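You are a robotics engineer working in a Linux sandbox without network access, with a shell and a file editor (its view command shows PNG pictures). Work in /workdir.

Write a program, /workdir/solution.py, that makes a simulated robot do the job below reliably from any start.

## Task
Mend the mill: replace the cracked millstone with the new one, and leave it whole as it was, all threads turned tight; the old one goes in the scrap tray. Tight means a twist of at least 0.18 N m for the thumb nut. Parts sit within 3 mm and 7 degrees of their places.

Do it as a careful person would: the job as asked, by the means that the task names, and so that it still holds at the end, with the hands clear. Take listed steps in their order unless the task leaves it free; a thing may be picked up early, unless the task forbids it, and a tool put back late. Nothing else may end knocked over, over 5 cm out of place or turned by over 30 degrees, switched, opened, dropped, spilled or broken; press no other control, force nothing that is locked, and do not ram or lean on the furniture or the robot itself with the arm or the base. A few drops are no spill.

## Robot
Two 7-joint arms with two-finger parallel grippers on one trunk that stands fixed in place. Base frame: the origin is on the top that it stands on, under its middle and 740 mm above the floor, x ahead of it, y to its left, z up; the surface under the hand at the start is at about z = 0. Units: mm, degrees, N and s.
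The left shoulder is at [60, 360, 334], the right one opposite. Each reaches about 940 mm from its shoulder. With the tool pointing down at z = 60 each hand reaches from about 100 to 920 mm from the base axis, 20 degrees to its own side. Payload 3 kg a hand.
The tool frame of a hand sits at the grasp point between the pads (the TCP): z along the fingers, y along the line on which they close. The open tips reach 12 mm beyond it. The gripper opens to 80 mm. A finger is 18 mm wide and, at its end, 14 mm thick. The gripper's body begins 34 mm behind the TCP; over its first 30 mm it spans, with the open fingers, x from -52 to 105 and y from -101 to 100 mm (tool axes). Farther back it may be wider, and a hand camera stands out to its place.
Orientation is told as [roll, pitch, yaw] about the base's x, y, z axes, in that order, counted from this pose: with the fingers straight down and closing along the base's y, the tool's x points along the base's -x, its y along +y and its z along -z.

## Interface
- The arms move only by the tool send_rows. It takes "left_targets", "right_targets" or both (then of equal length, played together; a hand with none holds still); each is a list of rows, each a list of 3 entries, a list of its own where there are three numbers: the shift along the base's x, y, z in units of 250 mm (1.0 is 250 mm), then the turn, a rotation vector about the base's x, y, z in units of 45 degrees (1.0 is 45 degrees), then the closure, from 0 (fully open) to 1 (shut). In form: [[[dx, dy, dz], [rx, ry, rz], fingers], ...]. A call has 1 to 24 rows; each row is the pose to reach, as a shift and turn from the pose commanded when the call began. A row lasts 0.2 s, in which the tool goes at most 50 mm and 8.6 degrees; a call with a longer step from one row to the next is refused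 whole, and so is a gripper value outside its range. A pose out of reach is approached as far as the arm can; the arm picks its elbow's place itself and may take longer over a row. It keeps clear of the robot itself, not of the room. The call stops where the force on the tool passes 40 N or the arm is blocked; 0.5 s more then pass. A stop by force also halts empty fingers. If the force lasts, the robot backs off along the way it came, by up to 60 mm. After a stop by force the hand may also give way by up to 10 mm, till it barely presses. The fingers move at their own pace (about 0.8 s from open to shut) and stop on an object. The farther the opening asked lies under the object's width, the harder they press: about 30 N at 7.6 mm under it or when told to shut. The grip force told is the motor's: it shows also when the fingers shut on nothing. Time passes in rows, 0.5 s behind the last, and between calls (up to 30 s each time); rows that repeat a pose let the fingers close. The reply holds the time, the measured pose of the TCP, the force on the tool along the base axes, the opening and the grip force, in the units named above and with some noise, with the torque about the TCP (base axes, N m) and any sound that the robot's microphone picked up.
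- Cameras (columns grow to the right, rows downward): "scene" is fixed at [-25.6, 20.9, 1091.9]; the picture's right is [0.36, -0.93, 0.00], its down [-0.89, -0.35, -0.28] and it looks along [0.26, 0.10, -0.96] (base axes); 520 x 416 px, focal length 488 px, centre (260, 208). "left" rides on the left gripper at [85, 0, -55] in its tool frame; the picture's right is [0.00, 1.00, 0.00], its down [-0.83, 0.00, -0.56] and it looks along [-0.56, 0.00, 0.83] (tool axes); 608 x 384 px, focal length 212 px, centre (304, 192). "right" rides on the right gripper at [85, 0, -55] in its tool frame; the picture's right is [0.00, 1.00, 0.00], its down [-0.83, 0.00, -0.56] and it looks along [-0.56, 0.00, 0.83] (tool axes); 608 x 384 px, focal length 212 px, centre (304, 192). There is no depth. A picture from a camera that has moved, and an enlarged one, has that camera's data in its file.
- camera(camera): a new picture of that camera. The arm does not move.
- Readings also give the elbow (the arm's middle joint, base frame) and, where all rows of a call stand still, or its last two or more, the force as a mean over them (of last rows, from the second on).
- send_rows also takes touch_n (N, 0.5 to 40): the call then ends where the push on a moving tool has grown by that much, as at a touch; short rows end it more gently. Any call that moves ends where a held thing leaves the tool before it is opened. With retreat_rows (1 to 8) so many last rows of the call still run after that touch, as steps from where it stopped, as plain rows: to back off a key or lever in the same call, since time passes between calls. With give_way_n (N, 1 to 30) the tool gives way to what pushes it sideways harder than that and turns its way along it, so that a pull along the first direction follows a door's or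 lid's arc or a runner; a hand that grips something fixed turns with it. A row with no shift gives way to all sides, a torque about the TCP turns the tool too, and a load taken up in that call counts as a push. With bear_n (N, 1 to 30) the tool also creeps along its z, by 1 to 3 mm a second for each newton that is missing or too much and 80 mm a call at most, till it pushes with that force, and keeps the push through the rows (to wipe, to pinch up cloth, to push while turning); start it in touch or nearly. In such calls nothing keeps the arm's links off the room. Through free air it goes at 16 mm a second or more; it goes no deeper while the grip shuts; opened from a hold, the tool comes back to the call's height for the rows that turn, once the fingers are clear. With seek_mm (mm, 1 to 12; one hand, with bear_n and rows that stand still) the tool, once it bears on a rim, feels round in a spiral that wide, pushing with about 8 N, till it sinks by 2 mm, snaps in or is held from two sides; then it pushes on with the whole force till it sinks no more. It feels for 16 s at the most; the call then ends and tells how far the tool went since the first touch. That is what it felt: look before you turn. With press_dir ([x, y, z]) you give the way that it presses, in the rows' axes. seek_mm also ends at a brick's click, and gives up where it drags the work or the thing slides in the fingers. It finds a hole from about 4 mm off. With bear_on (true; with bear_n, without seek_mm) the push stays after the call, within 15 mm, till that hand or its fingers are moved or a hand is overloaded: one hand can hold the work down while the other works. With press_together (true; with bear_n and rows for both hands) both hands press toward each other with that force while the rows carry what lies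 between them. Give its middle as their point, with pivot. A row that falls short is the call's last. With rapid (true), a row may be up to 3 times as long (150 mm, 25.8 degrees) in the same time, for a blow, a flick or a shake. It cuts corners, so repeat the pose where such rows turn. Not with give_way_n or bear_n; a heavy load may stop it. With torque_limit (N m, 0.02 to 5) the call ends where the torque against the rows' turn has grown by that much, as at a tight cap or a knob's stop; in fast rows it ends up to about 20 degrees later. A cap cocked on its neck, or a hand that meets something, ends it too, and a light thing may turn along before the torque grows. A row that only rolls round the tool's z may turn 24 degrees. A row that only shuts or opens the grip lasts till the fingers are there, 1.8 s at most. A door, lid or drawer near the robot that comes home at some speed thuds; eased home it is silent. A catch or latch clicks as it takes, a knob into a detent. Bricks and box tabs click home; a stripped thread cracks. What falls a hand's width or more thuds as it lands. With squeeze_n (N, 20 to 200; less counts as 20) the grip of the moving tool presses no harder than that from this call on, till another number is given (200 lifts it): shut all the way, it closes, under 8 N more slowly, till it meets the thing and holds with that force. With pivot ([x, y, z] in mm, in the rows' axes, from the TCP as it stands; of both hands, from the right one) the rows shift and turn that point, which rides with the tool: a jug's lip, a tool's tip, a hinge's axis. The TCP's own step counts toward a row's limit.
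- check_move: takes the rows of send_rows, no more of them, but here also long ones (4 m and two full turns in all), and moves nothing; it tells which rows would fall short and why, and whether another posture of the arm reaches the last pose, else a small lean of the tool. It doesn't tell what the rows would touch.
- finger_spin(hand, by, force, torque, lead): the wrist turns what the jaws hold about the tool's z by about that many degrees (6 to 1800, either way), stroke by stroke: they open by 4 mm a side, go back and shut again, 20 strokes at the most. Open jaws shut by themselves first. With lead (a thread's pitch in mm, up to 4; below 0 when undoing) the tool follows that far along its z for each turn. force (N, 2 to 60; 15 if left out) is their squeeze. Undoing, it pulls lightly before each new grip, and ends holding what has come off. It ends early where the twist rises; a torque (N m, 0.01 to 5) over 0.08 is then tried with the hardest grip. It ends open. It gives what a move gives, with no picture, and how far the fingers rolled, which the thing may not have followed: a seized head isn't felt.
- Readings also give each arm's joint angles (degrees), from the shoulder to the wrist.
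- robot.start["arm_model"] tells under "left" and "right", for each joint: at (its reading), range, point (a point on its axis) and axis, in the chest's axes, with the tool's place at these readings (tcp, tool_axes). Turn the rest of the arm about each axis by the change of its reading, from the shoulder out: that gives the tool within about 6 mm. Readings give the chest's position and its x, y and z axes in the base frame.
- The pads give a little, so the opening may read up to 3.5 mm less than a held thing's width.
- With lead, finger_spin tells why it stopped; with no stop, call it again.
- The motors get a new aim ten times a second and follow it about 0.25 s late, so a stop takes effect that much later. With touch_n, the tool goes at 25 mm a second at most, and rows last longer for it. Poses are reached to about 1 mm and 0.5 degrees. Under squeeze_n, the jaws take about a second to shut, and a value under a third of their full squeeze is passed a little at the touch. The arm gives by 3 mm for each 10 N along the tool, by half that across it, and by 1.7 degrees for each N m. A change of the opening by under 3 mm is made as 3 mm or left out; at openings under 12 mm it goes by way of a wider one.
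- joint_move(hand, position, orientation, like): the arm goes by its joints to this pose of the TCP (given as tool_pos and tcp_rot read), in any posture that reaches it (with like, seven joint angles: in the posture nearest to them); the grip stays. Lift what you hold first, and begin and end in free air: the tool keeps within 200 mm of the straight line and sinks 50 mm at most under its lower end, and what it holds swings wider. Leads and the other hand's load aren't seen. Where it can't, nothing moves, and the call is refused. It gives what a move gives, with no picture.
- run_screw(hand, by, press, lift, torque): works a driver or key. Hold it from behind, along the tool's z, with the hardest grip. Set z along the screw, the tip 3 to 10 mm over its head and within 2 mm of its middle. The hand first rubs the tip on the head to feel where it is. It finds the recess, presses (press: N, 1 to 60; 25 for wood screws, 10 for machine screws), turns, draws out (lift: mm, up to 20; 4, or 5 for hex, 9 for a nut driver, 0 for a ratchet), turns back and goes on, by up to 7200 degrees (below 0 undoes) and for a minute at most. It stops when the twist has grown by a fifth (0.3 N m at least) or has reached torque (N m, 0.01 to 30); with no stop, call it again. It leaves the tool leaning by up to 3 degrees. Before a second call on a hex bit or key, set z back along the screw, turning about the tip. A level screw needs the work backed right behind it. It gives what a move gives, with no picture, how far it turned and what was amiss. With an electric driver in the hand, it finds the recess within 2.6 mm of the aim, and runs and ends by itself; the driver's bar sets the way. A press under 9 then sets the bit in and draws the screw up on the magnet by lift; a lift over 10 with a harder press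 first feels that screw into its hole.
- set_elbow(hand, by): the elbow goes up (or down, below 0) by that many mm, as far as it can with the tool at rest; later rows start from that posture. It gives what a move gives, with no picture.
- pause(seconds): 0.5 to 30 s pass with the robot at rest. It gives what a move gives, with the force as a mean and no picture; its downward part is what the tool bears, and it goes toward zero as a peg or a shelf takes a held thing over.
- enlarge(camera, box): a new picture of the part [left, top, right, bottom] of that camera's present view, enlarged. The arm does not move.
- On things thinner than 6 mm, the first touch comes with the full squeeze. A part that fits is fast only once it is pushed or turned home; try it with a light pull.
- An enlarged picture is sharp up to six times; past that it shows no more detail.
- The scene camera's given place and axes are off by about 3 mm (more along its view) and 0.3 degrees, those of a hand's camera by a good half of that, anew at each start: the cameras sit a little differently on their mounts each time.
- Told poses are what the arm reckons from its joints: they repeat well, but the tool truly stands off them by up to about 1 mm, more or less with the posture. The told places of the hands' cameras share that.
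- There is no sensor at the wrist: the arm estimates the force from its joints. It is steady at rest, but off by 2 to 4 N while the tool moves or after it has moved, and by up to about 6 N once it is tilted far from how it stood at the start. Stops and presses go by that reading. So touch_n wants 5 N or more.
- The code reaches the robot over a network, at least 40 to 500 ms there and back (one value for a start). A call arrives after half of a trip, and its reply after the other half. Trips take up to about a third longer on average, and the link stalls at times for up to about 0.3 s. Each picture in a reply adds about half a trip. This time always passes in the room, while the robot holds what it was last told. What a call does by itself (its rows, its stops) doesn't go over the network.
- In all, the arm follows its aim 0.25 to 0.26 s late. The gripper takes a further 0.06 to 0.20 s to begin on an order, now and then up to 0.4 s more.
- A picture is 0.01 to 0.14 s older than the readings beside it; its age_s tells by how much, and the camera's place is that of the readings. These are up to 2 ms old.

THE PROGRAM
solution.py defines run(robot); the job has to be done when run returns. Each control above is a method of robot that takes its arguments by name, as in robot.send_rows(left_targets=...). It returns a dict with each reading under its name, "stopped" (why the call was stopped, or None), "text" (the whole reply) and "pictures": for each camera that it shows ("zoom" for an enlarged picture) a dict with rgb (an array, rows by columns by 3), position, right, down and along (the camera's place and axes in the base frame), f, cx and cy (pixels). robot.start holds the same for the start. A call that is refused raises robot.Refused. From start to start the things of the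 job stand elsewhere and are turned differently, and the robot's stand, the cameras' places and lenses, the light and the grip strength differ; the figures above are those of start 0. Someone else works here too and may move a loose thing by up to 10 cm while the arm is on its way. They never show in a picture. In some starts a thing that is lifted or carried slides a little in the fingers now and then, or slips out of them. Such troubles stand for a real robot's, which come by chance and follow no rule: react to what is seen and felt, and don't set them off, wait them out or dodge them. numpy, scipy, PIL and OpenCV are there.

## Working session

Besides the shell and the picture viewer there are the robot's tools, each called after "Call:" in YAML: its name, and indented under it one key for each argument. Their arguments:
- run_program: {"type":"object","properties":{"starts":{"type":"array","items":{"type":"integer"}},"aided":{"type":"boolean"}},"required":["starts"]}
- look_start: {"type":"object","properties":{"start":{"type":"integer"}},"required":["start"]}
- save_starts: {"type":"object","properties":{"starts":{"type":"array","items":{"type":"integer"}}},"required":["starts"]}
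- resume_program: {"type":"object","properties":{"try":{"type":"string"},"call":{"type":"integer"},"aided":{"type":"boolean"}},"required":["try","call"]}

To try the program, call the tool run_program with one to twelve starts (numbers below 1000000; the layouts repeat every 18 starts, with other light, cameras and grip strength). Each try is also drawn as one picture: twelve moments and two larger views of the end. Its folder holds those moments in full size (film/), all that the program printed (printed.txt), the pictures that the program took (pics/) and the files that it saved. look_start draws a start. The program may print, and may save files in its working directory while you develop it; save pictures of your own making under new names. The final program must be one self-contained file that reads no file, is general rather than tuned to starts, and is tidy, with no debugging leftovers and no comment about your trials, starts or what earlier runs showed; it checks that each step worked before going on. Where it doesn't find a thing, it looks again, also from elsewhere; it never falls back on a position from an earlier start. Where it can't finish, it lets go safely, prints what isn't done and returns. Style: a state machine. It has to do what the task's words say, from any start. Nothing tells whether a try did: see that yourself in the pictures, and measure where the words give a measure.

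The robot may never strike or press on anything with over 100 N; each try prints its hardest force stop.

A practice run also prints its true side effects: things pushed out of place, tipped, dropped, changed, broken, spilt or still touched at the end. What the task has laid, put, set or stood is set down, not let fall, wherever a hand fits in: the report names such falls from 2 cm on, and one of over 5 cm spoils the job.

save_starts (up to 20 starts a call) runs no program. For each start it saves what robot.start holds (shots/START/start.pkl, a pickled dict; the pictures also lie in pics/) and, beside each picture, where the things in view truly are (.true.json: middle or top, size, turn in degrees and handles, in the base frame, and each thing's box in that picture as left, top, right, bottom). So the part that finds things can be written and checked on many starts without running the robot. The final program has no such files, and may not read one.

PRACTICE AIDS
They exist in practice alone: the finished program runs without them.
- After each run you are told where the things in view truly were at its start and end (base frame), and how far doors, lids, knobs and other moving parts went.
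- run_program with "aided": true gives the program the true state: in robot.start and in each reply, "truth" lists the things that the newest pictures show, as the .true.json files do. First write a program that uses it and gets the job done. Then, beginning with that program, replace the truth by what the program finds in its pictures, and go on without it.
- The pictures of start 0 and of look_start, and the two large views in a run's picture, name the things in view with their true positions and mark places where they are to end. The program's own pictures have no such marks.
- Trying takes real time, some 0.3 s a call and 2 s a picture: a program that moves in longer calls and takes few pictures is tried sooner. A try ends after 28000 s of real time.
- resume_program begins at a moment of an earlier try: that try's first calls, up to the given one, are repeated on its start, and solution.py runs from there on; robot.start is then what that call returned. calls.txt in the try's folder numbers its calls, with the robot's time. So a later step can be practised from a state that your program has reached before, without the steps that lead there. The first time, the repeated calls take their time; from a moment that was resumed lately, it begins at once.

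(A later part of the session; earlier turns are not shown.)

```bash
cd /workdir; sed -n 300,620p src/40_job.py
```

```text
            return self.decide
        changes = [(wrap(work - option.poses[-1]), grip) for _, grip, work in grips(name)]
        change, self.grip = min(changes, key=lambda pair: length(pair[0]), default=(np.full(6, 99), None))
        if length(change) > 7:
            return self.decide
        *way_in, work = option.poses + change
        self.way_out = [shifted(work, up=6)] + way_in[::-1]
        arm.opening = self.grip.opening
        arm.go(shifted(way_in[-1], up=20) if len(way_in) > 1 else shifted(work, up=25))
        if arm.feel(*way_in[1:], work, force=10):
            raise Trouble(f'the fingers met something on the way to the {name}')
        if not threaded:
            found = self.eye.check(name, room.poses[name])
            if found.score < Eye.PLAUSIBLE or found.score > Eye.SURE and not agree(name, found.pose, room.poses[name]):
                self.back_out()
                return self.decide
        self.tries = 0
        if name == NUT and threaded:
            return self.screw_on if self.is_next(NUT) and not self.jammed else self.unscrew
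        return self.lift

    def lift(self):
        arm, room, name, grip = self.arm, self.room, self.part, self.grip
        room.handled.add(name)
        arm.jaws(0)
        if isinstance(grip, Pinch) and arm.width > 5:
            grip = grip._replace(width=arm.width)
        if not -3.5 < arm.width - grip.width < 2.5:
            raise Trouble(f'the jaws did not shut on the {name}')
        if name in (CRANK, RUNNER) and name in room.stack() and room.seated(name):
            self.spins[name] = grip.spin
        arm.held, arm.grip = name, grip
        self.awkward += [room.poses.pop(name)] * (not self.fitting)
        self.tight = self.jammed = False
        self.back_out(step=12)
        if isinstance(grip, Grip):
            self.check_grip()
        self.fitting = self.fitting and abs(arm.grip.tilt - STONE_TILT * (name in (OLD, NEW))) < 9
        return self.after_taking

    def check_grip(self):
        """See how the part sits in the fingers; one that has slid far is not fitted from this grip."""
        grip = self.eye.check_grip()
        if grip is None or length(np.subtract(grip[:3], self.grip[:3])) > 5:
            self.fitting = False
        self.arm.grip = grip or self.arm.grip

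    def slide(self):
        """Draw a stone that no grip can reach into the open, with the shut fingertips on its top."""
        arm, room, name = self.arm, self.room, self.part
        pose = room.poses[name]
        ends = pose + at(shifted(at((0, 0), yaw=np.arange(0, 360, 10)[:, None]), np.array([50, 90, 130])).reshape(-1, 6))
        rim = np.pad(SHAPES[name].hull, ((0, 0), (0, 1)))
        least, costs = min(5, room.clearance(pose, rim, [name]) - 0.5), self.spot_costs(name, ends)
        ends = [(costs[k], ends[k]) for k in np.argsort(costs)
                if room.clearance(between(pose, [ends[k]], 10, 1), rim, [name]).min() >= least][:8]
        options = []
        for (cost, end), off, yaw, tilt in itertools.product(ends, (0, 16), range(0, 360, 20), (0, 25)):
            press = shifted(at(pose, 29 + tilt / 12, bearing(pose - room.poses[MILL]), tilt), off, turn=yaw)
            options.append(Option(cost + off + tilt, [shifted(press, up=65), press, press + end - pose], hand_spheres(0), None))
        arm.opening = 80
        hover, press, end = self.travel(options, [name]).poses
        if self.look_at(name) and apart(room.poses[name], pose) < 5:
            arm.jaws(0)
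            self.way_out = [hover]
            arm.go(shifted(press, up=14))
            if not arm.feel(shifted(press, up=-6)) or arm.pose[2] > press[2] + 4:
                raise Trouble(f'the fingertips did not come to rest on the {name}')
            self.way_out = []
            arm.move(arm.aim + end - press, step=10, bear_n=10, press_dir=[0, 0, -1])
            room.poses[name] = room.poses[name] + at(arm.pose - press)
            arm.go(shifted(arm.aim, up=65))
            arm.jaws(80)
            self.look_at(name)
        return self.decide

    # Setting down

    def spot_costs(self, name, spots):
        """How ill each pose on the table suits the part."""
        room, arm = self.room, self.arm
        hull = place(SHAPES[name].hull[::3], spots)
        free = np.minimum(room.distance(hull, [name]), room.inside(hull) - 60).min(1)
        costs = 0.1 * (apart(spots, room.poses[MILL]) + apart(spots, arm.aim)) + 1.2 * np.maximum(0, 70 - free) + 1e3 * (free < 20)
        costs += (0.4 if name in (OLD, NEW) else 0.15) * np.abs(apart(spots, arm.shoulder) - 480)
        costs += 60 * sum(apart(spots, other) < 70 for other in self.awkward)
        if name in (OLD, NEW):
            places, index = np.unique(spots[:, :2], axis=0, return_inverse=True)
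            hands = at(places[:, None], LOWEST + 1, arm.azimuth(places)[:, None] + np.arange(-100, 171, 30), STONE_TILT)
            costs += 10 * np.maximum(0, 25 - room.ease_of_taking(arm, name, hands))[index]
        if name != NEW and NEW in room.poses and NEW not in room.stack():
            costs += np.maximum(0, 220 - apart(spots, room.poses[NEW]))
        return costs + 1e3 * (apart(spots, room.poses.get(TRAY, room.poses[MILL])) < 90)

    def standing(self, spot, yaw, lean, floor=0):
        """The pose of the hand in which its load, leaning so, touches a floor at a spot."""
        grip = self.arm.grip
        work = grip.hand_pose(SHAPES[self.part].resting(at(spot, 0, yaw, lean, grip.spin), floor))
        return shifted(work, up=max(0, floor + LOWEST - 1 - work[2]))

    def set_down(self, work, floor):
        """Lower the load until it stands or the hand may go no lower, let go, draw back and see where it lies."""
        arm, name = self.arm, self.part
        short = place(SHAPES[name].hull, arm.grip.part_pose(work))[:, 2].min() - floor
        arm.go(shifted(work, up=18), step=25)
        if arm.feel(shifted(work, up=-3 if short > 5 else -10)) and arm.pose[2] > work[2] + 12:
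            raise Trouble(f'the {name} met something on its way down')
        pose = arm.grip.part_pose(arm.pose)
        self.room.poses[name] = at(pose, floor, heading(pose)) if abs(pose[4]) < 40 else pose
        arm.release()
        self.back_out()
        self.look_at(name)
        return self.decide

    def set_aside(self):
        """Put the part on a free spot; one that will not stand up yet goes where the next grip can right it."""
        arm, room, name = self.arm, self.room, self.part
        mill, grip = room.poses[MILL], arm.grip
        radius, angle, turn = grid((*range(140, 330, 30), 370, 430, 500), range(0, 360, 12), range(-60, 151, 30)).T
        spots = at(shifted(at(mill, yaw=angle), radius), 0, arm.azimuth(mill) + turn, 0, grip.spin)
        spots = spots[(np.abs(apart(spots, arm.shoulder) - 520) < 260) & (room.inside(spots[:, :3]) > 80)]
        costs = self.spot_costs(name, spots)
        best = np.argsort(costs)[:600]
        spots, costs, lean = spots[best], costs[best], wrap(grip.least_lean)
        if abs(lean) > 25:
            hands = at(spots[:, None], LOWEST + 3, spots[:, 3:4] + (0, 180), (50, -25) if lean > 0 else (-25, 50))
            costs += 10 * np.maximum(0, 20 - room.ease_of_taking(arm, name, hands))
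        spheres = np.vstack([hand_spheres(grip.opening), load_spheres(name, grip)])
        works = [self.standing(spot, spot[3], lean) for spot in spots]
        hover, work = self.travel([Option(cost, [shifted(work, up=65), work], spheres, grip) for cost, work in zip(costs, works)]).poses
        self.way_out = [hover]
        return self.set_down(work, 0)

    def scrap(self):
        """Lay the old stone in the tray.  It is held aslant, and leant to clear the rim; its low edge then touches first."""
        arm, room = self.arm, self.room
        tray, grip, options = room.poses[TRAY], arm.grip, []
        spheres = hand_spheres(72)
        for yaw, lean, off, short in itertools.product(range(0, 360, 15), (-15, -25, -7, 0),
                                                       ((0, 0), (22, 0), (-22, 0), (0, 12), (0, -12)), (0, 10)):
            work = shifted(self.standing(shifted(tray, *off), tray[3] + yaw, lean, TRAY_FLOOR), up=short)
            cost = abs(lean + 15) + 0.5 * np.hypot(*off) + 10 * short
            options.append(Option(cost, [shifted(work, 70, up=110), shifted(work, up=60), work], spheres, grip))
        option = self.travel(options)
        if not self.look_at(TRAY) or apart(*(place(SHAPES[TRAY].hull, pose) for pose in (tray, room.poses[TRAY]))).max() > 9:
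            return self.after_taking
        _, hover, work = option.poses + at(room.poses[TRAY] - tray)
        arm.go(hover, step=30)
        self.way_out = [shifted(work, up=80)]
        return self.set_down(work, TRAY_FLOOR)

    def fit(self):
        """Thread the part on the spindle and lower it to its seat, feeling for the way in where it catches."""
        arm, room, name = self.arm, self.room, self.part
        options = []
        for turn in range(0, 360, PARTS[name].period):
            work = arm.grip.hand_pose(room.seat(name, turn))
            options.append(Option(60 * (name == RUNNER and turn > 0), [self.over_spindle(work, arm.grip), work],
                                  hand_spheres(arm.width + 14), arm.grip))
        hover, work = self.travel(options, room.stack() + [SPINDLE]).poses
        seat = at(room.seat(name), PARTS[name].seat + THREAD * (name == NUT), work[3] + arm.grip.spin)
        self.check_grip()
        if not self.fitting:
            return self.set_aside
        self.way_out = [hover]
        work = arm.grip.hand_pose(seat)
        arm.go(shifted(work, up=SPINDLE_TOP - seat[2] + 12), step=20)
        for _ in range(4):
            touched = arm.feel(shifted(work, up=-8))
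            if arm.pose[2] > work[2] + 2:
                self.check_grip()
                work = arm.grip.hand_pose(seat)
            if touched and arm.pose[2] < work[2] + 3.5:
                break
            arm.send([arm.aim] * 2, bear_n=8, seek_mm=4, press_dir=[0, 0, -1])
        else:
            self.studied = False
            raise Trouble(f'the {name} does not go home')
        room.poses[name] = seat
        if name == NUT:
            arm.held = arm.grip = None
            return self.screw_on
        arm.release()
        self.back_out(step=20)
        self.look_at(name)
        return self.decide

    # The thread

    def on_nut(self, yaw, risen=None):
        """The pose of the hand on the nut, when that has risen so far from its seat."""
        room = self.room
        height = room.poses[NUT][2] if risen is None else PARTS[NUT].seat + np.clip(risen, 0, THREAD)
        return at(room.poses[MILL], height + PARTS[NUT].holds[0].z + 4, yaw)

    def stroke_range(self):
        """The widest range of yaws that the hand can sweep on the nut."""
        arm, room = self.arm, self.room
        yaws = arm.azimuth(room.poses[MILL]) + 45 + np.arange(-140, 141, 10.)
        clear = room.clearance(self.on_nut(yaws), hand_spheres(44), room.stack() + [SPINDLE]) > 6
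        spans = [(a, b) for a in range(0, len(yaws), 2) for b in range(a + 6, len(yaws), 2) if clear[a:b + 1].all()]
        reaches = functools.cache(lambda end: arm.can_follow([self.on_nut(yaws[end])]))
        for a, b in sorted(spans, key=lambda span: span[0] - span[1]):
            if reaches(a) and reaches(b):
                return yaws[a], yaws[b]
        raise Trouble('the hand has no room to turn the nut')

    def stroke(self, start, end, **options):
        """Go back to one yaw with the jaws open, shut them, and turn the nut to the other."""
        arm, room, back = self.arm, self.room, self.on_nut(start)
        self.way_out = [shifted(self.on_nut(end), up=50)]
        if not arm.near(back):
            arm.jaws(41)
            arm.go(self.on_nut(arm.aim[3]), back, turn=23)
        if arm.opening:
            arm.jaws(0)
        if abs(arm.width - PARTS[NUT].holds[0].width) > 3.5:
            raise Trouble('the jaws did not shut on the nut')
        arm.move(shifted(back, up=PITCH * (end - start) / 360 - 0.8 * (end < start), turn=end - start), turn=23, **options)
        room.poses[NUT][2] = PARTS[NUT].seat + np.clip(self.risen() + PITCH * (arm.pose[3] - start) / 360, 0, THREAD)

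    def risen(self):
        return self.room.poses[NUT][2] - PARTS[NUT].seat

    def unscrew(self):
        low, high = self.stroke_range()
        for _ in range(int(360 * (THREAD / PITCH + 4) / (high - low))):
            self.stroke(low, high)
            if self.risen() > THREAD - 0.3 and self.comes_off():
                return self.lift
        raise Trouble('the nut does not come off')

    def comes_off(self):
        """Pull lightly on the nut: on its thread it holds the hand back."""
        arm = self.arm
        aim, before = arm.aim, arm.pose[2]
        arm.move(shifted(aim, up=3), step=1)
        if arm.pose[2] - before > 2:
            return True
        arm.move(aim)
        return False

    def screw_on(self):
        """Run the nut down by long strokes, and let the wrist's own strokes tighten it."""
        arm = self.arm
        low, high = self.stroke_range()
        start, stops = np.clip(arm.aim[3], low + 20, high), 0
        while self.risen() > PITCH * ((start - low) / 360 + 0.2) and stops < 3:
            self.stroke(start, low, torque_limit=TWIST)
            start, stops = high, stops + bool(arm.stopped)
        arm.jaws(41)
        yaw = np.clip(arm.azimuth(arm.aim) + 100, low, high)
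        self.way_out = [shifted(self.on_nut(yaw), up=60)]
        arm.go(self.on_nut(yaw), turn=23)
        felt = 0
        for _ in range(8):
            arm.read(self.robot.finger_spin(hand=arm.hand, by=360, torque=TWIST, lead=PITCH, force=30))
            felt += 'torque' in arm.stopped
            if felt == 2:
                break
        self.tight = felt == 2
        arm.jaws(50)
        arm.go(shifted(arm.aim, up=60))
        self.way_out = []
        if not self.tight:
            raise Trouble('the nut does not get tight')
        return self.inspect

    # Ending

    def inspect(self):
        """See that the nut is down on the crank, and the old stone in the tray."""
        room, turns = self.room, np.arange(0, 360, 15)
        mill = room.poses[MILL]
        self.travel(self.viewpoints(at(mill, 215, self.arm.aim[3] + turns), np.abs(wrap(turns))))
        if not self.look_at(NUT) or room.built() < len(ORDER):
            return self.decide
        if self.risen():
            self.tight, self.jammed = False, True
            raise Trouble('the nut is not down on the crank')
        self.travel(self.viewpoints(at(room.poses[TRAY], *grid((260, 330, 400), turns, (34, 15)).T), itertools.repeat(0)))
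        self.done = self.look_at(TRAY) and self.look_at(OLD) and room.scrapped()
        return None if self.done else self.decide

    def recover(self):
        """Get the hand out into free air; a part that is still held is set aside, one that has slipped is sought."""
        arm = self.arm
        if arm.held and not arm.holds():
            self.lost[arm.held] = arm.grip.part_pose(arm.pose)
        else:
            self.failed += self.planned
        if not arm.holds():
            arm.release()
        way, self.way_out, self.planned = [pose for pose in self.way_out if pose[2] > arm.aim[2] - 3], [], []
        arm.go(*way or [shifted(arm.aim, up=50 * (arm.aim[2] < 380))], step=20)
        if MILL not in self.room.poses:
            return self.survey if self.views else self.clear_left_arm
        self.fitting = False
        return self.after_taking if arm.held else self.decide

    def finish(self):
        """Put down what is held, lift the hand clear, and tell what is not done."""
        arm, room = self.arm, self.room
        for step in (self.recover, self.set_aside, self.recover):
            try:
                if not self.done and (arm.held or step == self.recover):
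                    step()
            except (Trouble, self.robot.Refused):
                pass
        if not self.done:
            built = room.built() if MILL in room.poses else 0
            left = [f'the {name} is not on the mill' for name in ORDER[built:]]
            left += ['the nut is not tight'] * (not self.tight) + ['the cracked millstone is not in the tray'] * (not room.scrapped())
            print(f"Not done: {'; '.join(left) or 'the last check'}.  Last trouble: {self.trouble}.")


def run(robot):
    Job(robot).run()
```

```bash
cd /workdir; cat dev/t_plan.py; cat src/90_dev.py src/96_slip.py
```

```text
"""planner-only Monte Carlo: t_plan.py seed0 seed1 drop_prob [v]"""
from rp import *
RUNS={}
for d in sorted(glob.glob('/workdir/runs/02[4-7]_start*')):
    if '025_start67' not in d: RUNS[int(d.split('start')[1])%18]=d
SS=loadsrc('00_head.py','10_arm.py','20_room.py','25_sight.py','40_job.py')
at,shifted,place,SH=SS.at,SS.shifted,SS.place,SS.SHAPES
def one(seed,pdrop,verbose):
    rng=np.random.default_rng(seed); d=RUNS[seed%18]
    k=[k for k,s in enumerate(Run(d).states) if s['state']=='approach'][0]
    _,job=job_at(d,k,SS); arm,room=job.arm,job.room; job.spins={}; trace=[]; n=dict(moves=0,drops=0)
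    def say(*a): trace.append(' '.join(str(x) for x in a))
    def send(poses,**o):
        arm.pose=arm.aim=poses[-1]; arm.turned=arm.aim_turned=SS.rotation(arm.aim); arm.arrived=True; arm.stopped=''
        arm.width=max(arm.opening,(arm.grip or job.grip).width if arm.held or (arm.opening==0 and job.grip and cur[0]=='lift') else 0); return True
    def feel(*w,force=7):
        send([shifted(w[-1],up=7*(force==7))]); return force==7
    arm.send,arm.feel=send,feel; job.mind_elbow=lambda:None; arm.can_follow=lambda w:True
    def free(name,pose,gap):
        hull=place(SH[name].bulk[::7],pose); return room.distance(hull,[name]).min()>gap and room.inside(hull).min()>5
    def find(name,pose):
        if cur[0] in('approach','scrap') and name!=SS.OLD and pose[2]<2 and n['moves']<2 and rng.random()<.2 and job.arm.pose[2]>60:
            for _ in range(50):
                new=shifted(at(shifted(at(pose,0,rng.uniform(0,360)),rng.uniform(40,100)),*pose[2:]),turn=rng.uniform(-30,30))
                if free(name,new,3): n['moves']+=1; say('MOVE',name,new.round()); return new
        if name in SS.PARTS and not room.threaded(pose) and not SS.upright(pose) and cur[0]=='set_aside':
            t=abs(SS.wrap(pose[4])); p=SS.facing(pose,pose[3]+180*(SS.wrap(pose[4])<0))
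            if name==SS.CRANK: stance=(90,90) if t<135 else (90,-90)
            else: stance=(180,0) if t>140 and name==SS.NUT else (141,0) if t>125 and name==SS.RUNNER else (90,0)
            return SH[name].resting(SH[name].centred(at(SH[name].centre(pose),0,p[3],*stance)))
        return pose
    job.eye.find=find; job.eye.check=lambda name,pose:SS.Found(pose,.6); job.eye.check_grip=lambda:arm.grip
    plain=job.try_travel
    def tt(options,skip=(),least=2):
        start=arm.aim; o=plain(options,skip,least)
        say('   travel',least,len(options),o and f'{o.cost:.0f} {o.poses[-1].round()} {type(o.grip).__name__}')
        if o and least<7 and cur[0]=='approach': n['tight']=n.get('tight',0)+1
        if o and arm.held and rng.random()<pdrop and n['drops']<3:
            name=arm.held; p=arm.grip.part_pose(start+(arm.aim-start)*rng.random()); relief=room.relief()
            stance=(0,0) if rng.random()<.8 else SS.PARTS[name].fallen[0]
            if name in (SS.OLD,SS.NEW): stance=(0,0)
            for j in range(400):
                q=SH[name].centred(at(SH[name].centre(p)[:2]+rng.normal(0,8+j/3,2),0,SS.heading(p)+rng.normal(0,20 if stance==(0,0) else 180),*stance))
                q=SH[name].laid_on(relief,q[None])
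                if len(q) and place(SH[name].hull,q[0])[:,2].min()<50 and room.possible(name,q[0]) and not room.threaded(q[0]) and free(name,q[0],-1.5): break
            else: return o
            room.poses[name]=q[0]; arm.held=arm.grip=None; arm.opening=80; n['drops']+=1; say('DROP',name,q[0].round()); raise Dropped
        return o
    job.try_travel=tt
    def unscrew(): job.stroke_range(); room.poses[SS.NUT][2]=141; return job.lift
    def screw_on(): job.stroke_range(); room.poses[SS.NUT]=room.seat(SS.NUT); job.tight=True; arm.opening=50; send([shifted(arm.aim,up=60)]); return job.decide
    def search():
        name,pose=job.lost.popitem(); room.poses[name]=pose; return job.decide
    def inspect(): job.done=True
    job.unscrew,job.screw_on,job.search,job.inspect=unscrew,screw_on,search,inspect
    state,cur,troubles,t=job.decide,[''],0,time.time(); arm.stopped=''; arm.holds=lambda:bool(arm.held)
    for step in range(110):
        cur[0]=state.__name__
        if cur[0]!='decide': say(cur[0],job.part)
        try: state=state()
        except Dropped: state=job.decide
        except SS.Trouble as e:
            say('TROUBLE',e); troubles+=1; state=job.recover
        if state is None or troubles>4: break
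    if verbose: print('\n'.join(trace))
    if verbose or not job.done or troubles or step>45+14*n['drops'] or n.get('tight'):
        print(seed,'L',seed%18,'done' if job.done else 'FAIL',step,n,troubles,[x for x in trace if x[:4] in('DROP','TROU')][:4],f'{time.time()-t:.0f}s',flush=True)
    return job.done
class Dropped(Exception): pass
if __name__=='__main__':
    r=[one(s,float(sys.argv[3]),len(sys.argv)>4) for s in range(int(sys.argv[1]),int(sys.argv[2]))]; print(sum(r),len(r))


# ================= development wrapper (not part of the final program)
import pickle, time, traceback, sys
np.set_printoptions(precision=1, suppress=True, linewidth=200)
TRUE = {'thumb nut': NUT, 'mill crank': CRANK, 'runner stone': RUNNER, 'cracked millstone': OLD, 'new millstone': NEW,
        'poppy seed mill': MILL, 'scrap tray': TRAY, 'leaflet': LEAFLET}
DEV = dict(t=0., calls=0, truth={}, pics=[], job=None, states=[], short=[])
LOG = open('log.txt', 'w')


def log(*a):
    print(f"[{DEV['t']:6.1f} c{DEV['calls']:3d} p{len(DEV['pics']):3d}]", *a, file=LOG, flush=True)


def tpose(t):
    c = t.get('centre', t.get('top'))
    p = np.array([c[0], c[1], t.get('foot_top_z', [0])[0], t['yaw'], t.get('tilt', 0), 0.])
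    a, n = np.radians(p[3]), t['name']
    if n == 'mill crank': p[:2] -= 39 * np.array([np.cos(a), np.sin(a)])
    if n == 'poppy seed mill': p[:2] += 12 * np.array([-np.sin(a), np.cos(a)])
    if 'size' in t and len(t['size']) == 3 and n != 'scrap tray': p[2] = c[2] - t['size'][2] / 2
    if n in ('scrap tray', 'leaflet', 'poppy seed mill'): p[2] = 0
    return p


def miss(name, pose):
    if name not in DEV['truth'] or pose is None:
        return ''
    t = DEV['truth'][name]
    period = {TRAY: 180, NUT: 1, CRANK: 360, MILL: 360, LEAFLET: 360}.get(name, 90)
    return f"ERR {(pose - t)[:3]} yaw {wrap(heading(pose) - t[3], period):.1f} truetilt {t[4]:.0f}"


class Proxy:
    def __init__(self, robot):
        self.r, self.start, self.Refused = robot, robot.start, robot.Refused
        self.take(robot.start)

    def take(self, reply):
        DEV['t'] = reply.get('time', DEV['t'])
        for t in reply.get('truth') or []:
            if t['name'] in TRUE and ('centre' in t or TRUE[t['name']] not in DEV['truth']):
                DEV['truth'][TRUE[t['name']]] = tpose(t)

    def __getattr__(self, name):
        def call(**k):
            DEV['calls'] += 1
            try:
                reply = getattr(self.r, name)(**k)
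            except self.Refused as e:
                log('   REFUSED', name, str(e)[:200])
                raise
            self.take(reply)
            if DEV['job'] and DEV['job'].room.table is not None and 'right_elbow' in reply:
                table = DEV['job'].room.table
                side = -np.sign(local(np.zeros(3), table)[1])
                gap = TABLE_HALF[1] - side * local(np.array(reply['right_elbow']), table)[1]
                if gap < DEV.get('gap', 1e3) - 10 or gap < 110:
                    DEV['gap'] = min(gap, DEV.get('gap', 1e3))
                    log('   elbow gap', round(gap), np.array(reply['right_elbow']), np.array(reply['right_joint angles']))
            if reply.get('stopped'):
                log('   stop', name, reply['stopped'][:110], np.array(reply.get('right_tool_pos', [])), reply.get('right_width'))
            if 'seek_mm' in k or name == 'finger_spin':
                log('   text', [l for l in reply['text'].split('\n') if not l.startswith(('left_', 'right_', 'chest', 'truth', 'time'))][:4])
            if name in ('camera', 'enlarge'):
                job = DEV['job']
                DEV['pics'].append(dict(truth=reply.get('truth'), pose=job.arm.pose, turned=job.arm.turned, width=job.arm.width, held=job.arm.held,
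                                        grip=job.arm.grip and tuple(job.arm.grip), handled=set(job.room.handled), room=dict(job.room.poses), table=job.room.table, mount=job.eye.mount, call=DEV['calls'], kind=name))
            return reply
        return call


def spy(cls, name, after):
    plain = getattr(cls, name)

    @functools.wraps(plain)
    def wrapped(self, *a, **k):
        t = time.process_time()
        out = plain(self, *a, **k)
        after(self, a, out, time.process_time() - t)
        return out
    setattr(cls, name, wrapped)


spy(Eye, 'check', lambda s, a, o, t: log(f'   check {a[0]} {o.score:.2f}', o.pose, miss(a[0], o.pose), f'{t:.1f}s'))
spy(Matcher, 'identify', lambda s, a, o, t: log(f'   identify {a[0]} {o.score:.2f}', o.pose, miss(a[0], o.pose), f'{t:.1f}s'))
spy(Eye, 'hunt', lambda s, a, o, t: log(f'   hunt {a[0]} {o.score:.2f}', o.pose, miss(a[0], o.pose), f'{t:.1f}s'))
spy(Matcher, 'sweep', lambda s, a, o, t: log(f'   sweep {a[0]}', [round(float(f.score), 2) for f in o], o and o[0].pose, o and miss(a[0], o[0].pose), f'{t:.1f}s'))
spy(Matcher, 'in_fingers', lambda s, a, o, t: log(f'   in_fingers {a[0]} {o.score:.2f}', np.array(a[2]), '->', np.array(Grip.of(a[3], o.pose, a[2].width)), miss(a[0], o.pose), f'{t:.1f}s'))
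spy(Matcher, 'calibrate', lambda s, a, o, t: log('   calibrate', o[0], np.round(o[1] * 10) / 10, miss(MILL, o[0]), f'{t:.1f}s'))
spy(Matcher, 'table', lambda s, a, o, t: log(f'   table {o.score:.2f}', o.pose, f'{t:.1f}s'))
spy(Job, 'try_travel', lambda s, a, o, t: log(f'   travel of {len(a[0])}', a[2:], o and f'cost {o.cost:.0f} {o.poses[-1]} {type(o.grip).__name__}', f'{t:.1f}s'))
spy(Job, 'stroke_range', lambda s, a, o, t: log('   strokes', np.array(o), f'{t:.1f}s'))
spy(Job, 'comes_off', lambda s, a, o, t: log('   comes off', o, s.risen()))


def trace(name):
    plain = getattr(Job, name)

    @functools.wraps(plain)
    def wrapped(self):
        if name != 'decide':
            log(name.upper(), self.part, 'fitting' * bool(self.fitting))
        DEV['states'].append(dict(state=name, call=DEV['calls'], room=dict(self.room.poses), table=self.room.table, crank_turn=self.room.crank_turn, mount=self.eye.mount,
                                  held=self.arm.held, grip=self.arm.grip and tuple(self.arm.grip), aim=self.arm.aim, opening=self.arm.opening,
                                  job={k: getattr(self, k) for k in ('part', 'fitting', 'studied', 'tight')}, plan=self.grip and tuple(self.grip),
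                                  way_out=list(self.way_out), spins=dict(self.spins), lost=dict(self.lost)))
        try:
            return plain(self)
        except Trouble as e:
            log('TROUBLE', e)
            DEV['short'].append(f"{DEV['t']:.0f}:{name}:{e}")
            raise
    setattr(Job, name, wrapped)


for _n in STATES if 'STATES' in globals() else 'clear_left_arm survey study_mill search decide approach lift slide set_aside scrap fit unscrew screw_on inspect recover finish'.split():
    trace(_n)


def run(robot):
    job = DEV['job'] = Job(Proxy(robot))
    if 'hook' in globals():
        hook(job)
    try:
        job.run()
    except Exception:
        log(traceback.format_exc())
        print(traceback.format_exc()[-700:])
    finally:
        pickle.dump({k: DEV[k] for k in ('pics', 'states')}, open('dev.pkl', 'wb'))
        log('END done', job.done)
        print('done', job.done, f"t={DEV['t']:.0f}", 'pics', len(DEV['pics']), 'gap', round(DEV.get('gap', 0)), [x[:40] for x in DEV['short'][:6]])


def hook(job):
    rng = np.random.default_rng(int(job.robot.start['pictures']['scene']['rgb'].sum()) + SEED)
    carries = sorted(rng.permutation(8)[:DROPS])
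    plan = {int(k): float(rng.uniform(15, 420)) for k in carries}
    log('PLAN', plan)
    job.MOST_STEPS = 130
    arm, state = job.arm, dict(n=-1, way=0., held=None, seen=set())
    plain, lift = arm.send, job.lift

    def counted():
        key = (job.part, job.part in job.room.stack())
        state['n'] = -1
        if key not in state['seen']:
            state['seen'].add(key)
            state['n'] = {(NUT, True): 0, (CRANK, True): 1, (RUNNER, True): 2, (OLD, True): 3, (NEW, False): 4, (RUNNER, False): 5, (CRANK, False): 6, (NUT, False): 7}.get(key, -1)
        state['way'] = 0.
        return lift()
    job.lift = counted

    def send(poses, **options):
        if arm.held and state['n'] in plan and not options:
            run = state['way'] + np.cumsum(length(np.diff(np.vstack([arm.aim, poses])[:, :3], axis=0)))
            state['way'] = run[-1]
            if run[-1] > plan[state['n']]:
                k = int(np.argmax(run > plan.pop(state['n'])))
                plain(poses[:k + 1])
                log('DROP', arm.held, arm.pose)
                print('drop', arm.held, np.round(arm.pose[:3]), end='; ')
                arm.jaws(arm.width + 20)
                arm.jaws(0)
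        return plain(poses, **options)
    arm.send = send


SEED, DROPS = 0, 3
```

```bash
cd /workdir; cat src/25_sight.py
```

```text
# ---------------------------------------------------------------- Sight

# What a camera can see of a thing, in the thing's own frame: points on its edges with the
# way that these run, and points on its faces with their colours.
Marks = namedtuple('Marks', 'points runs faces colours')
Found = namedtuple('Found', 'pose score')


def best_of(finds):
    return max(finds, key=lambda found: found.score)


def around(guess):
    return lambda offset: shifted(guess, *offset.T)


def rays(points, eye):
    """Points along the lines of sight from each point to the eye."""
    far = length(eye - points)[:, None]
    return points[:, None] + (eye - points)[:, None] * np.minimum(np.geomspace(1, 300, 45) / far, 0.8)[..., None]


class View:
    """A picture from a hand's camera, with the maps that shapes are matched against."""

    def __init__(self, picture, arm, mount):
        self.told = np.array(picture['position']), np.array([picture[axis] for axis in ('right', 'down', 'along')])
        self.f, self.centre = picture['f'], np.array([picture['cx'], picture['cy']]) - 0.5
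        self.turned = arm.turned
        self.load = arm.held and (arm.held, arm.grip.part_pose(arm.pose))
        self.remount(mount)
        red, green, blue = np.moveaxis(np.log(picture['rgb'].astype(np.float32) + 8), -1, 0)
        self.tone = np.dstack([(red + green + blue) / 3, red - green, green - blue])
        self.likeness = self.sort_colours()
        self.open = self.beside_fingers(arm)
        self.contrasts = {}

    def remount(self, mount):
        """Correct the camera's place by a shift and a turn, given in the frame of the hand's pose."""
        self.position = self.told[0] + self.turned @ mount[:3]
        self.axes = Rotation.from_rotvec(self.turned @ mount[3:], degrees=True).apply(self.told[1])

    def sort_colours(self):
        """How much each pixel is like each colour, going by how it differs from wood as bright as it."""
        light, warm, yellow = np.moveaxis(cv2.GaussianBlur(self.tone, (0, 0), 0.8), -1, 0)
        redder = warm - 0.33 * yellow - 0.06
        yellower = yellow + 0.5 * (np.maximum(light, 4.2) - 4.85) - 0.42
        wood = ramp(np.abs(yellower), 0.22, 0.12) * ramp(np.abs(redder), 0.1, 0.06)
        green, pale = ramp(redder, -0.08, -0.2), ramp(yellower, -0.06, -0.2)
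        return np.array([wood, green, ramp(yellower, 0.06, 0.25), pale * (1 - green) * ramp(redder, 0.03, -0.02),
                         pale * (1 - green) * ramp(light, 4.6, 4.1), pale * ramp(redder, -0.03, 0.02),
                         ramp(redder, 0.06, 0.15), 1 - wood])

    def beside_fingers(self, arm):
        """The mask of the pixels that the hand leaves free."""
        mask = np.zeros(self.tone.shape[:2], np.uint8)
        mask[3:-3, 3:-3] = 1
        around = rotation(at((0, 0), 0, *grid(range(0, 360, 30), range(15, 180, 30)).T))[..., 2]
        for *centre, radius in finger_spheres(arm.width):
            ball = self.project(place(centre + radius * around, arm.pose))
            cv2.fillConvexPoly(mask, cv2.convexHull(ball.astype(np.int32)), 0)
        return mask

    def project(self, points):
        seen = (points - self.position) @ self.axes.T
        return self.centre + self.f * seen[..., :2] / np.maximum(seen[..., 2:], 1)

    def scale(self, point):
        """Pixels to the mm at a point."""
        return self.f / max(20, (point - self.position) @ self.axes[2])

    def index(self, pixels):
        column, row = np.moveaxis(np.clip(pixels + 0.5, 0, np.array(self.open.shape[::-1]) - 1).astype(int), -1, 0)
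        return row, column

    def shows(self, points):
        return self.open[self.index(self.project(points))] > 0

    def like(self, colours, points):
        """How much the picture is of these colours at the points."""
        return self.likeness[(colours - WOOD, *self.index(self.project(points)))]

    def busy(self, points):
        """Whether the picture shows something other than wood close to the points."""
        wood = ndimage.minimum_filter(self.likeness[0], 2 * int(20 * self.f / self.position[2]) + 1)
        return self.shows(points) & (wood[self.index(self.project(points))] < 0.4)

    def project_edges(self, marks, poses):
        """Where the edges lie in the picture, and their normals there."""
        pixels = self.project(place(marks.points, poses))
        run = self.project(place(marks.points + 0.1 * marks.runs, poses)) - pixels
        return pixels, run[..., ::-1] * (1, -1) / (length(run)[..., None] + 1e-9)

    def contrast(self, blur, pixels, normals):
        """The squared colour contrast across and along edges with these normals."""
        blur = 1.3 ** np.clip(round(np.log(blur) / np.log(1.3)), 0, 10)
        if blur not in self.contrasts:
            image = cv2.GaussianBlur(self.tone * np.float32([1, 2, 1.5]), (0, 0), blur) * np.float32(2.5 * blur)
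            gy, gx = np.gradient(image, axis=(0, 1))
            self.contrasts[blur] = np.dstack([(gx * gx).sum(-1), (gx * gy).sum(-1), (gy * gy).sum(-1)])
        xx, xy, yy = np.moveaxis(cv2.remap(self.contrasts[blur], pixels.astype(np.float32), None, cv2.INTER_LINEAR), -1, 0)
        nx, ny = np.moveaxis(normals, -1, 0)
        across = xx * nx * nx + 2 * xy * nx * ny + yy * ny * ny
        return across, xx + yy - across

    def evidence(self, marks, poses, tolerance):
        """For each pose: how many edge and face marks the picture bears out, and how many it shows."""
        pixels, normals = self.project_edges(marks, poses)
        across, along = self.contrast(tolerance * self.scale(poses[:, :3].mean(0)), pixels, normals)
        edges, spots = self.open[self.index(pixels)], self.index(self.project(place(marks.faces, poses)))
        faces = self.open[spots]
        return np.array([(edges * (across - along) / (across + along + 0.04)).sum(1), edges.sum(1),
                         (faces * self.likeness[(marks.colours - WOOD, *spots)]).sum(1), faces.sum(1)])


def rate(sightings, poses, tolerance):
    """How well the pictures agree with each pose: near 0 for chance, up to 1."""
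    scores = []
    for some in np.array_split(poses, len(poses) // 2000 + 1):
        edges, edge_count, faces, face_count = sum(view.evidence(marks, some, tolerance) for view, marks in sightings)
        doubt = 15 + 0.05 * sum(len(marks.points) for _, marks in sightings)
        scores.append(edges / (edge_count + doubt) * (0.5 + 0.5 * faces / (face_count + 2)))
    return np.concatenate(scores)


def snap(sightings, unpack, start, slack, reaches):
    """Draw the edges of a shape onto those of the pictures.

    unpack turns the figures that are sought into a pose; slack is how far each of them is
    likely to be from 0; reaches are the mm within which edges are sought, round by round.
    """
    figures, steps = np.array(start, float), np.linspace(-1, 1, 31)
    for reach in reaches:
        pose, matches = unpack(figures), []
        for view, marks in sightings:
            pixels, normals = view.project_edges(marks, pose)
            scale = view.scale(place(marks.points, pose).mean(0))
            trials = pixels[:, None] + max(reach * scale, 2) * steps[:, None] * normals[:, None]
            across, along = view.contrast(reach * scale / 5, trials, normals[:, None])
            strength = np.sqrt(np.maximum(across - along, 0))
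            best = np.arange(len(pixels)), np.argmax(strength * (1 - 0.5 * steps ** 2), 1)
            weights = strength[best] / (strength[best] + 0.25) * (np.abs(steps[best[1]]) < 1) / max(0.2 * reach * scale, 0.4)
            matches.append((view, marks.points, trials[best], normals * weights[:, None]))

        def misses(trial):
            pose = unpack(trial)
            gaps = np.concatenate([np.sum((view.project(place(points, pose)) - targets) * normals, 1)
                                   for view, points, targets, normals in matches])
            return np.append(np.sign(gaps) * np.sqrt(np.log1p(gaps ** 2)), 2 * trial / slack)

        figures = optimize.least_squares(misses, figures, max_nfev=8, x_scale=slack).x
    return figures


class Matcher:
    """Fits the shapes of the things to views."""

    def __init__(self, room):
        self.room = room

    def marks(self, name, pose, eye, shown):
        """The marks that the thing does not hide from the eye itself, and that pass the test shown."""
        shape = SHAPES[name]

        def visible(points, notes):
            lines = rays(place(points, pose), eye)
            keep = (shape.distance(local(lines, pose)).min(1) > -0.15) & shown(lines)
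            return points[keep], notes[keep]

        return Marks(*visible(*shape.edges(local(eye, pose))), *visible(shape.faces, shape.colours))

    def outline(self, name, pose):
        """The marks that a thing shows from above."""
        return self.marks(name, pose, pose[:3] + (0, 0, 2e3), lambda lines: True)

    def sightings(self, name, views, pose):
        """For each view that shows the thing, the marks that nothing else hides."""
        def shown(lines):
            clear = self.room.distance(lines, [name], 8) - np.minimum(8, length(lines - lines[:, :1]) / 25)
            if view.load and view.load[0] != name:
                clear = np.minimum(clear, SHAPES[view.load[0]].distance(local(lines, view.load[1])) - 2)
            return (clear.min(1) > -0.5) & view.shows(lines[:, 0])

        found = []
        for view in views:
            marks = self.marks(name, pose, view.position, shown)
            if len(marks.points) > 8:
                found.append((view, marks))
        return found

    def doubted(self, name, view, found):
        """A find, marked down for the edges of known things that it ought to hide and that the view still shows."""
        shape, against = SHAPES[name], 0
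        for other, pose in self.room.poses.items():
            if other != name and apart(pose, found.pose) < SHAPES[other].radius + 150:
                for _, marks in self.sightings(other, [view], pose):
                    hidden = shape.distance(local(rays(place(marks.points, pose), view.position), found.pose)).min(1) < 1
                    if hidden.any():
                        marks = marks._replace(points=marks.points[hidden], runs=marks.runs[hidden])
                        against += max(0, view.evidence(marks, pose[None], 1)[0, 0]) * SHAPES[other].spacing / shape.spacing
        return found._replace(score=found.score - against / (15 + len(self.outline(name, found.pose).points)))

    def spin(self, name, views, pose, tolerance):
        """How far a thing that is mostly round is spun from the pose, going by its other edges."""
        marks, half = self.outline(name, pose), (PARTS[name].period if name in PARTS else 360) / 2
        keyed = np.abs(np.sum(marks.points * marks.runs, 1)) > 0.15 * length(marks.points[:, :2])
        keyed &= np.abs(marks.runs[:, 2]) < 0.1
        if not keyed.any():
            return 0
        marks, spins = marks._replace(points=marks.points[keyed], runs=marks.runs[keyed]), np.arange(-half, half, 3)
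        return spins[np.argmax(rate([(view, marks) for view in views], shifted(pose, spin=spins), tolerance))]

    def track(self, name, views, unpack, offsets, slack, step):
        """Choose among offsets, which unpack turns into poses, and draw the best onto the edges."""
        offset = np.zeros(6)
        for reaches in ((), (1.5 * step, step), (0.7 * step, 0.5 * step)):
            if reaches and slack[5] >= 45:
                offset[5] += self.spin(name, views, unpack(offset), 0.4 * reaches[0])
            sightings = self.sightings(name, views, unpack(offset))
            if not sightings:
                return Found(unpack(offset), 0)
            if reaches:
                offset = snap(sightings, unpack, offset, np.maximum(slack, 0.01), reaches)
            else:
                offset += offsets[np.argmax(rate(sightings, unpack(offsets), 0.6 * step))]
        return Found(unpack(offset), rate(sightings, unpack(offset)[None], 0.25 * step)[0])

    def settle(self, name, views, guess):
        """Track a thing that lies about where and how it is thought to."""
        step, tilted = SHAPES[name].spacing / 2 + 0.5, not upright(guess)
        if not tilted and not self.room.threaded(guess) and guess[[2, 4]].any():
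            guess = at(guess, guess[2], heading(guess))
            guess = next(iter(SHAPES[name].laid_on(self.room.relief(), guess[None])), guess)
        shifts, rises, leans = step * np.arange(-5, 6), [0], np.arange(-1, 2) * 8 if tilted else [0]
        turns = np.arange(-4, 5) * min(4, 500 / SHAPES[name].radius) if tilted or name not in ROUND else np.zeros(1)
        spin = 60 if name in SQUARED else 10 * tilted * (name == CRANK)
        slack = [20, 20, 3 * (tilted or guess[2] > 1), 20 * turns.any(), 6 * tilted, spin]
        if self.room.threaded(guess) and not tilted:
            step, shifts, rises = 1.5, (-1.5, 0, 1.5), np.arange(-9, 9.1, 1.5)
            slack = [1, 1, 6, slack[3], 2 * (name == CRANK), spin]
        pose, score = self.track(name, views, around(guess), grid(shifts, shifts, rises, turns, leans, [0]), slack, step)
        return Found(pose, score if name not in PARTS or self.room.possible(name, pose) else score / 2)

    def vetted(self, name, views, found):
        """A find, marked down where much of a part is out of view, or where its telltale colour is lacking."""
        pose, score = found
        if name in PARTS:
            score *= ramp(np.any([view.shows(place(SHAPES[name].hull, pose)) for view in views], 0).mean(), 0.1, 0.8)
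        if name in TELLTALES:
            colour = TELLTALES[name]
            shares = [share for view, marks in self.sightings(name, views, pose)
                      for share in view.like(colour, place(marks.faces[marks.colours == colour], pose))]
            score *= 1 if sum(shares) > 0.15 * len(shares) + 1 else 0.4
        return Found(pose, score)

    def in_fingers(self, name, views, grip, hand):
        """Track a held part, which may have slid or swung between the pads."""
        def unpack(offset):
            return Grip(*np.add(grip, offset).T).part_pose(hand)

        shifts, leans = np.arange(-10, 10.1, 1.25), np.arange(-24, 25, 4)
        return self.track(name, views, unpack, grid(shifts, [0], shifts, [0], leans, [0]), [2, 0.5, 6, 3, 3, 0], 1.25)

    def sweep(self, name, views, groups, count=5, turn=45):
        """Try groups of poses, each of one tilt and spin, and settle the likeliest that differ in place or by a turn."""
        shape, scores, best = SHAPES[name], [], []
        groups = [poses for poses in groups if len(poses)]
        if not groups:
            return []
        for poses in groups:
            marks = Marks(*(part[::len(part) // 60 + 1] for part in self.outline(name, poses[0])))
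            scores.append(rate([(view, marks) for view in views], poses, shape.spacing / 2 + 1))
        poses, scores = np.vstack(groups), np.concatenate(scores)
        centres = shape.centre(poses)
        while len(best) < count and scores.max() > 0:
            k = np.argmax(scores)
            scores[(apart(centres, centres[k]) < min(shape.radius / 2, 45)) & (np.abs(wrap(poses - poses[k])[:, 3:]).max(1) < turn)] = 0
            best.append(self.vetted(name, views, self.settle(name, views, poses[k])))
        return sorted(best, key=lambda found: -found.score)

    def spots(self, name, views, middle=None, reach=np.inf):
        """The places within reach of a middle that lie open to the views, with something other than bare table there."""
        room, step = self.room, SHAPES[name].spacing + 2
        spots = at(grid(np.arange(-60, 900, step), np.arange(-800, 800, step)), 15)[:, :3]
        spots = spots[(room.inside(spots) > -15) & (middle is None or apart(spots, middle) < reach)]
        tops, wanted = spots + room.relief()(spots)[:, None] * (0, 0, 1), np.zeros(len(spots), bool)
        for view in views:
            busy = view.busy(tops) & ~wanted
            wanted[busy] = room.distance(rays(tops[busy], view.position)[:, 20::2], reach=0).min(1) > 0
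        return spots[wanted]

    def lying(self, name, spots, stances, relief=None):
        """For each stance, the poses in which the thing may rest at the spots: on a relief, or else on the table."""
        shape = SHAPES[name]
        for tilt, spin in stances:
            yaws = np.arange(0, 180 if name == TRAY else 360, np.clip(1000 / shape.radius, 5, 20))
            group = []
            for yaw in [0] if name in ROUND and tilt % 180 == 0 else yaws:
                poses = shape.resting(shape.centred(at((0, 0), 0, yaw, tilt, spin))) + at(spots)
                group.append(shape.laid_on(relief, poses) if relief else poses)
            yield np.vstack(group)

    def ways_to_lie(self, name, spots):
        """Rounds of groups of poses: on the spindle, on the table and, for a part that may have fallen, on or by other things."""
        room, gaps = self.room, self.room.distance(spots)
        if name not in room.handled:
            return [self.hanging(name), self.lying(name, spots[gaps > 8], [(0, 0)])]
        stances, near = [(0, 0), *PARTS[name].fallen], gaps < SHAPES[name].radius
        by_things = spots[(near | (room.relief()(spots) > 0)) & (apart(spots, room.poses[MILL]) > 15)]
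        return [self.hanging(name), self.lying(name, spots[~near], stances),
                self.lying(name, by_things, [*stances, *PARTS[name].leaning], room.relief())]

    def identify(self, name, view, guess):
        """Tell from a close view how a thing lies that seems to be at about a pose."""
        shape, finds = SHAPES[name], [self.vetted(name, [view], self.settle(name, [view], guess))]
        if name in self.room.handled:
            spots = self.spots(name, [view], shape.centre(guess), 0.7 * shape.radius)
            finds += self.sweep(name, [view], itertools.chain(*self.ways_to_lie(name, spots)), 20, 25)[:4]
        return best_of(self.doubted(name, view, found) for found in finds)

    def hanging(self, name):
        """Groups of poses in which a part may sit or hang on the spindle, above what is there."""
        if name not in PARTS or any(PARTS[other].seat >= PARTS[name].seat for other in self.room.stack()):
            return
        heights = np.arange(PARTS[name].seat - 1, SPINDLE_TOP - 2, 3)
        for tilt in (0,) if name in (NUT, RUNNER) else (0, 12, 22):
            yaws = range(0, 360, 6) if name == CRANK else range(0, 360, 30) if tilt else [0]
            yield at(self.room.poses[MILL]) + grid((-2, 0, 2), (-2, 0, 2), heights, yaws, [tilt], [0])

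    def table(self, views):
        """The pose of the table, by its edges; it takes clear evidence to put its middle far from the mill."""
        marks, found = Marks(*(part[::4] for part in self.outline(TABLE, np.zeros(6)))), []
        for shifts in (np.arange(-60, 61, 20), np.arange(-480, 481, 30)):
            poses = [at(self.room.poses[MILL][:2] + grid(shifts, shifts), yaw=yaw) for yaw in range(0, 180, 3)]
            support = [sum(view.evidence(marks, some, 15)[0] for view in views) for some in poses]
            found.append(self.settle(TABLE, views, np.vstack(poses)[np.argmax(support)]))
        near, far = found
        return far if far.score > near.score + 0.12 else near

    def calibrate(self, views):
        """Fit the mill's pose and the mount of the camera to close views from several sides."""
        mill, sightings = self.room.poses[MILL], []
        for name in [MILL] + [name for name in self.room.stack() if name != CRANK]:
            pose = self.room.poses[name]
            for view, marks in self.sightings(name, views, pose):
                points, ahead = (local(place(points, pose), mill) for points in (marks.points, marks.points + marks.runs))
                sightings.append((view, marks._replace(points=points, runs=ahead - points)))

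        def unpack(figures):
            for view in views:
                view.remount(figures[3:])
            return mill + at(figures, yaw=figures[2])

        figures = snap(sightings, unpack, np.zeros(9), np.array([10, 10, 10, 2, 2, 2, 0.2, 0.2, 0.2]), (4, 3, 2, 1.5, 1, 1))
        return unpack(figures), figures[3:]


class Eye:
    """The camera on one hand."""

    PLAUSIBLE, SURE, PLAIN = 0.15, 0.27, 0.42
    ASPECT = 608 / 384

    def __init__(self, robot, arm, matcher):
        self.robot, self.arm, self.matcher = robot, arm, matcher
        self.mount = np.zeros(6)
        self.whole = self.taken_at = None

    def picture(self):
        hand = self.arm.hand
        self.whole, self.taken_at = View(self.robot.camera(camera=hand)['pictures'][hand], self.arm, self.mount), self.arm.pose
        return self.whole

    def zoom(self, name, pose, margin=18):
        """An enlarged picture of a thing; the box is aimed by way of the last whole picture."""
        points = place(local(place(SHAPES[name].hull, pose), self.arm.pose), self.taken_at)
        size, pixels = np.array(self.whole.open.shape[::-1]), self.whole.project(points)
        low, high = np.clip([pixels.min(0), pixels.max(0)], 0, size)
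        half = np.max((high - low) / 2 / (self.ASPECT, 1)) + margin * self.whole.scale(points.mean(0))
        half = np.clip(half, size[1] / 12, size[1] / 2) * np.array([self.ASPECT, 1])
        middle = np.clip((low + high) / 2, half, size - half)
        box = [int(round(side)) for side in (*(middle - half), *(middle + half))]
        return View(self.robot.enlarge(camera=self.arm.hand, box=box)['pictures']['zoom'], self.arm, self.mount)

    def check(self, name, guess):
        """Look closely at a thing that is thought to lie about so."""
        view = self.zoom(name, guess)
        return self.matcher.doubted(name, view, self.matcher.settle(name, [view], guess))

    def check_grip(self):
        """The grip as the camera shows it, or None where the part is not where it should be."""
        name, grip, hand = self.arm.held, self.arm.grip, self.arm.pose
        found = self.matcher.in_fingers(name, [self.zoom(name, grip.part_pose(hand), 10)], grip, hand)
        if found.score < self.SURE:
            return None
        seen = Grip.of(hand, found.pose, grip.width)
        return seen._replace(aside=0, spin=grip.spin + wrap(seen.spin - grip.spin) * (name != RUNNER))

    def hunt(self, name, views, middle=None, reach=np.inf):
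        """Seek a thing in whole views, and look closely at the likeliest places."""
        matcher, shape, best, seen = self.matcher, SHAPES[name], Found(middle, 0), []
        handled = name in matcher.room.handled
        for groups in matcher.ways_to_lie(name, matcher.spots(name, views, middle, reach)):
            for pose, score in matcher.sweep(name, views, groups, 6, 360 if handled else 45)[:3]:
                if score > self.PLAUSIBLE and not any(length(shape.centre(pose) - centre) < shape.radius / 2 for centre in seen):
                    seen += [shape.centre(pose)] * handled
                    best = best_of([best, matcher.identify(name, self.zoom(name, pose, 18 + handled * shape.radius / 3), pose)])
                if best.score > self.PLAIN:
                    return best
        return best

    def find(self, name, pose):
        """Where a thing that lay at this pose is at rest, by two pictures that agree; or None."""
        misses, enough = 0, self.PLAIN
        for _ in range(8):
            found = self.check(name, pose)
            if found.score < enough:
                other, enough = self.hunt(name, [self.picture()], pose, 150), self.SURE
                if other.score > found.score + 0.04 * (found.score > self.SURE):
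                    found = other
            if found.score < self.SURE:
                misses += 1
                if misses == 2:
                    break
            elif agree(name, found.pose, pose):
                return found.pose
            else:
                pose = found.pose
        return None


def agree(name, one, other):
    """Whether two poses put a thing in the same place."""
    ends = [(0, 0, 0), (0, 0, 20), (82 * (name == CRANK), 0, 0)]
    turned = name in SQUARED and upright(one) and abs(wrap(heading(one) - heading(other), 90)) > 6
    return np.all(np.abs(place(ends, one) - place(ends, other)) < (2.5, 2.5, 6)) and not turned
```

```bash
cd /workdir/dev; export OMP_NUM_THREADS=1 OPENBLAS_NUM_THREADS=1; sed -i 's/step>45+14/step>60+14/' t_plan.py; (timeout 560 python t_plan.py 0 54 0 > /tmp/p0.txt 2>&1 &  timeout 560 python t_plan.py 108 150 0.15 > /tmp/p1.txt 2>&1; wait); cat /tmp/p0.txt /tmp/p1.txt | cut -c1-260
```

```text
54 54
113 L 5 done 69 {'moves': 2, 'drops': 3, 'tight': 1} 0 ['DROP thumb nut [400. -24.  48. 257.   0.   0.]', 'DROP thumb nut [464. -22.  10. 341.  65.   0.]', 'DROP cracked millstone [427. -86.   0. -96.   0.   0.]'] 25s
117 L 9 done 58 {'moves': 0, 'drops': 2, 'tight': 1} 0 ['DROP thumb nut [410. -28.  58. 152.  65.   0.]', 'DROP thumb nut [ 556. -167.    0. -150.    0.    0.]'] 9s
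127 L 1 done 59 {'moves': 0, 'drops': 3, 'tight': 1} 0 ['DROP thumb nut [293. 113.  48. 262.   0.   0.]', 'DROP crank [358.  37.   0. 311.   0.   0.]', 'DROP new millstone [421.  31.   0. -27.   0.   0.]'] 21s
129 L 3 done 90 {'moves': 1, 'drops': 2} 0 ['DROP crank [277. 231.  14. -88.  90.  90.]', 'DROP thumb nut [232. 107.  10. 260.  65.   0.]'] 17s
136 L 10 done 65 {'moves': 1, 'drops': 2, 'tight': 1} 0 ['DROP thumb nut [365. 199.   0. 243.   0.   0.]', 'DROP thumb nut [288. 105.  58. 156.  65.   0.]'] 13s
142 L 16 done 50 {'moves': 1, 'drops': 1, 'tight': 1} 0 ['DROP thumb nut [258. 152.  48. 265.   0.   0.]'] 12s
149 L 5 done 57 {'moves': 1, 'drops': 3, 'tight': 1} 0 ['DROP thumb nut [405. -19.  48. 287.   0.   0.]', 'DROP thumb nut [596. -92.   0. 334.   0.   0.]', 'DROP thumb nut [565. -86.   0. -23.   0.   0.]'] 18s
42 42
```

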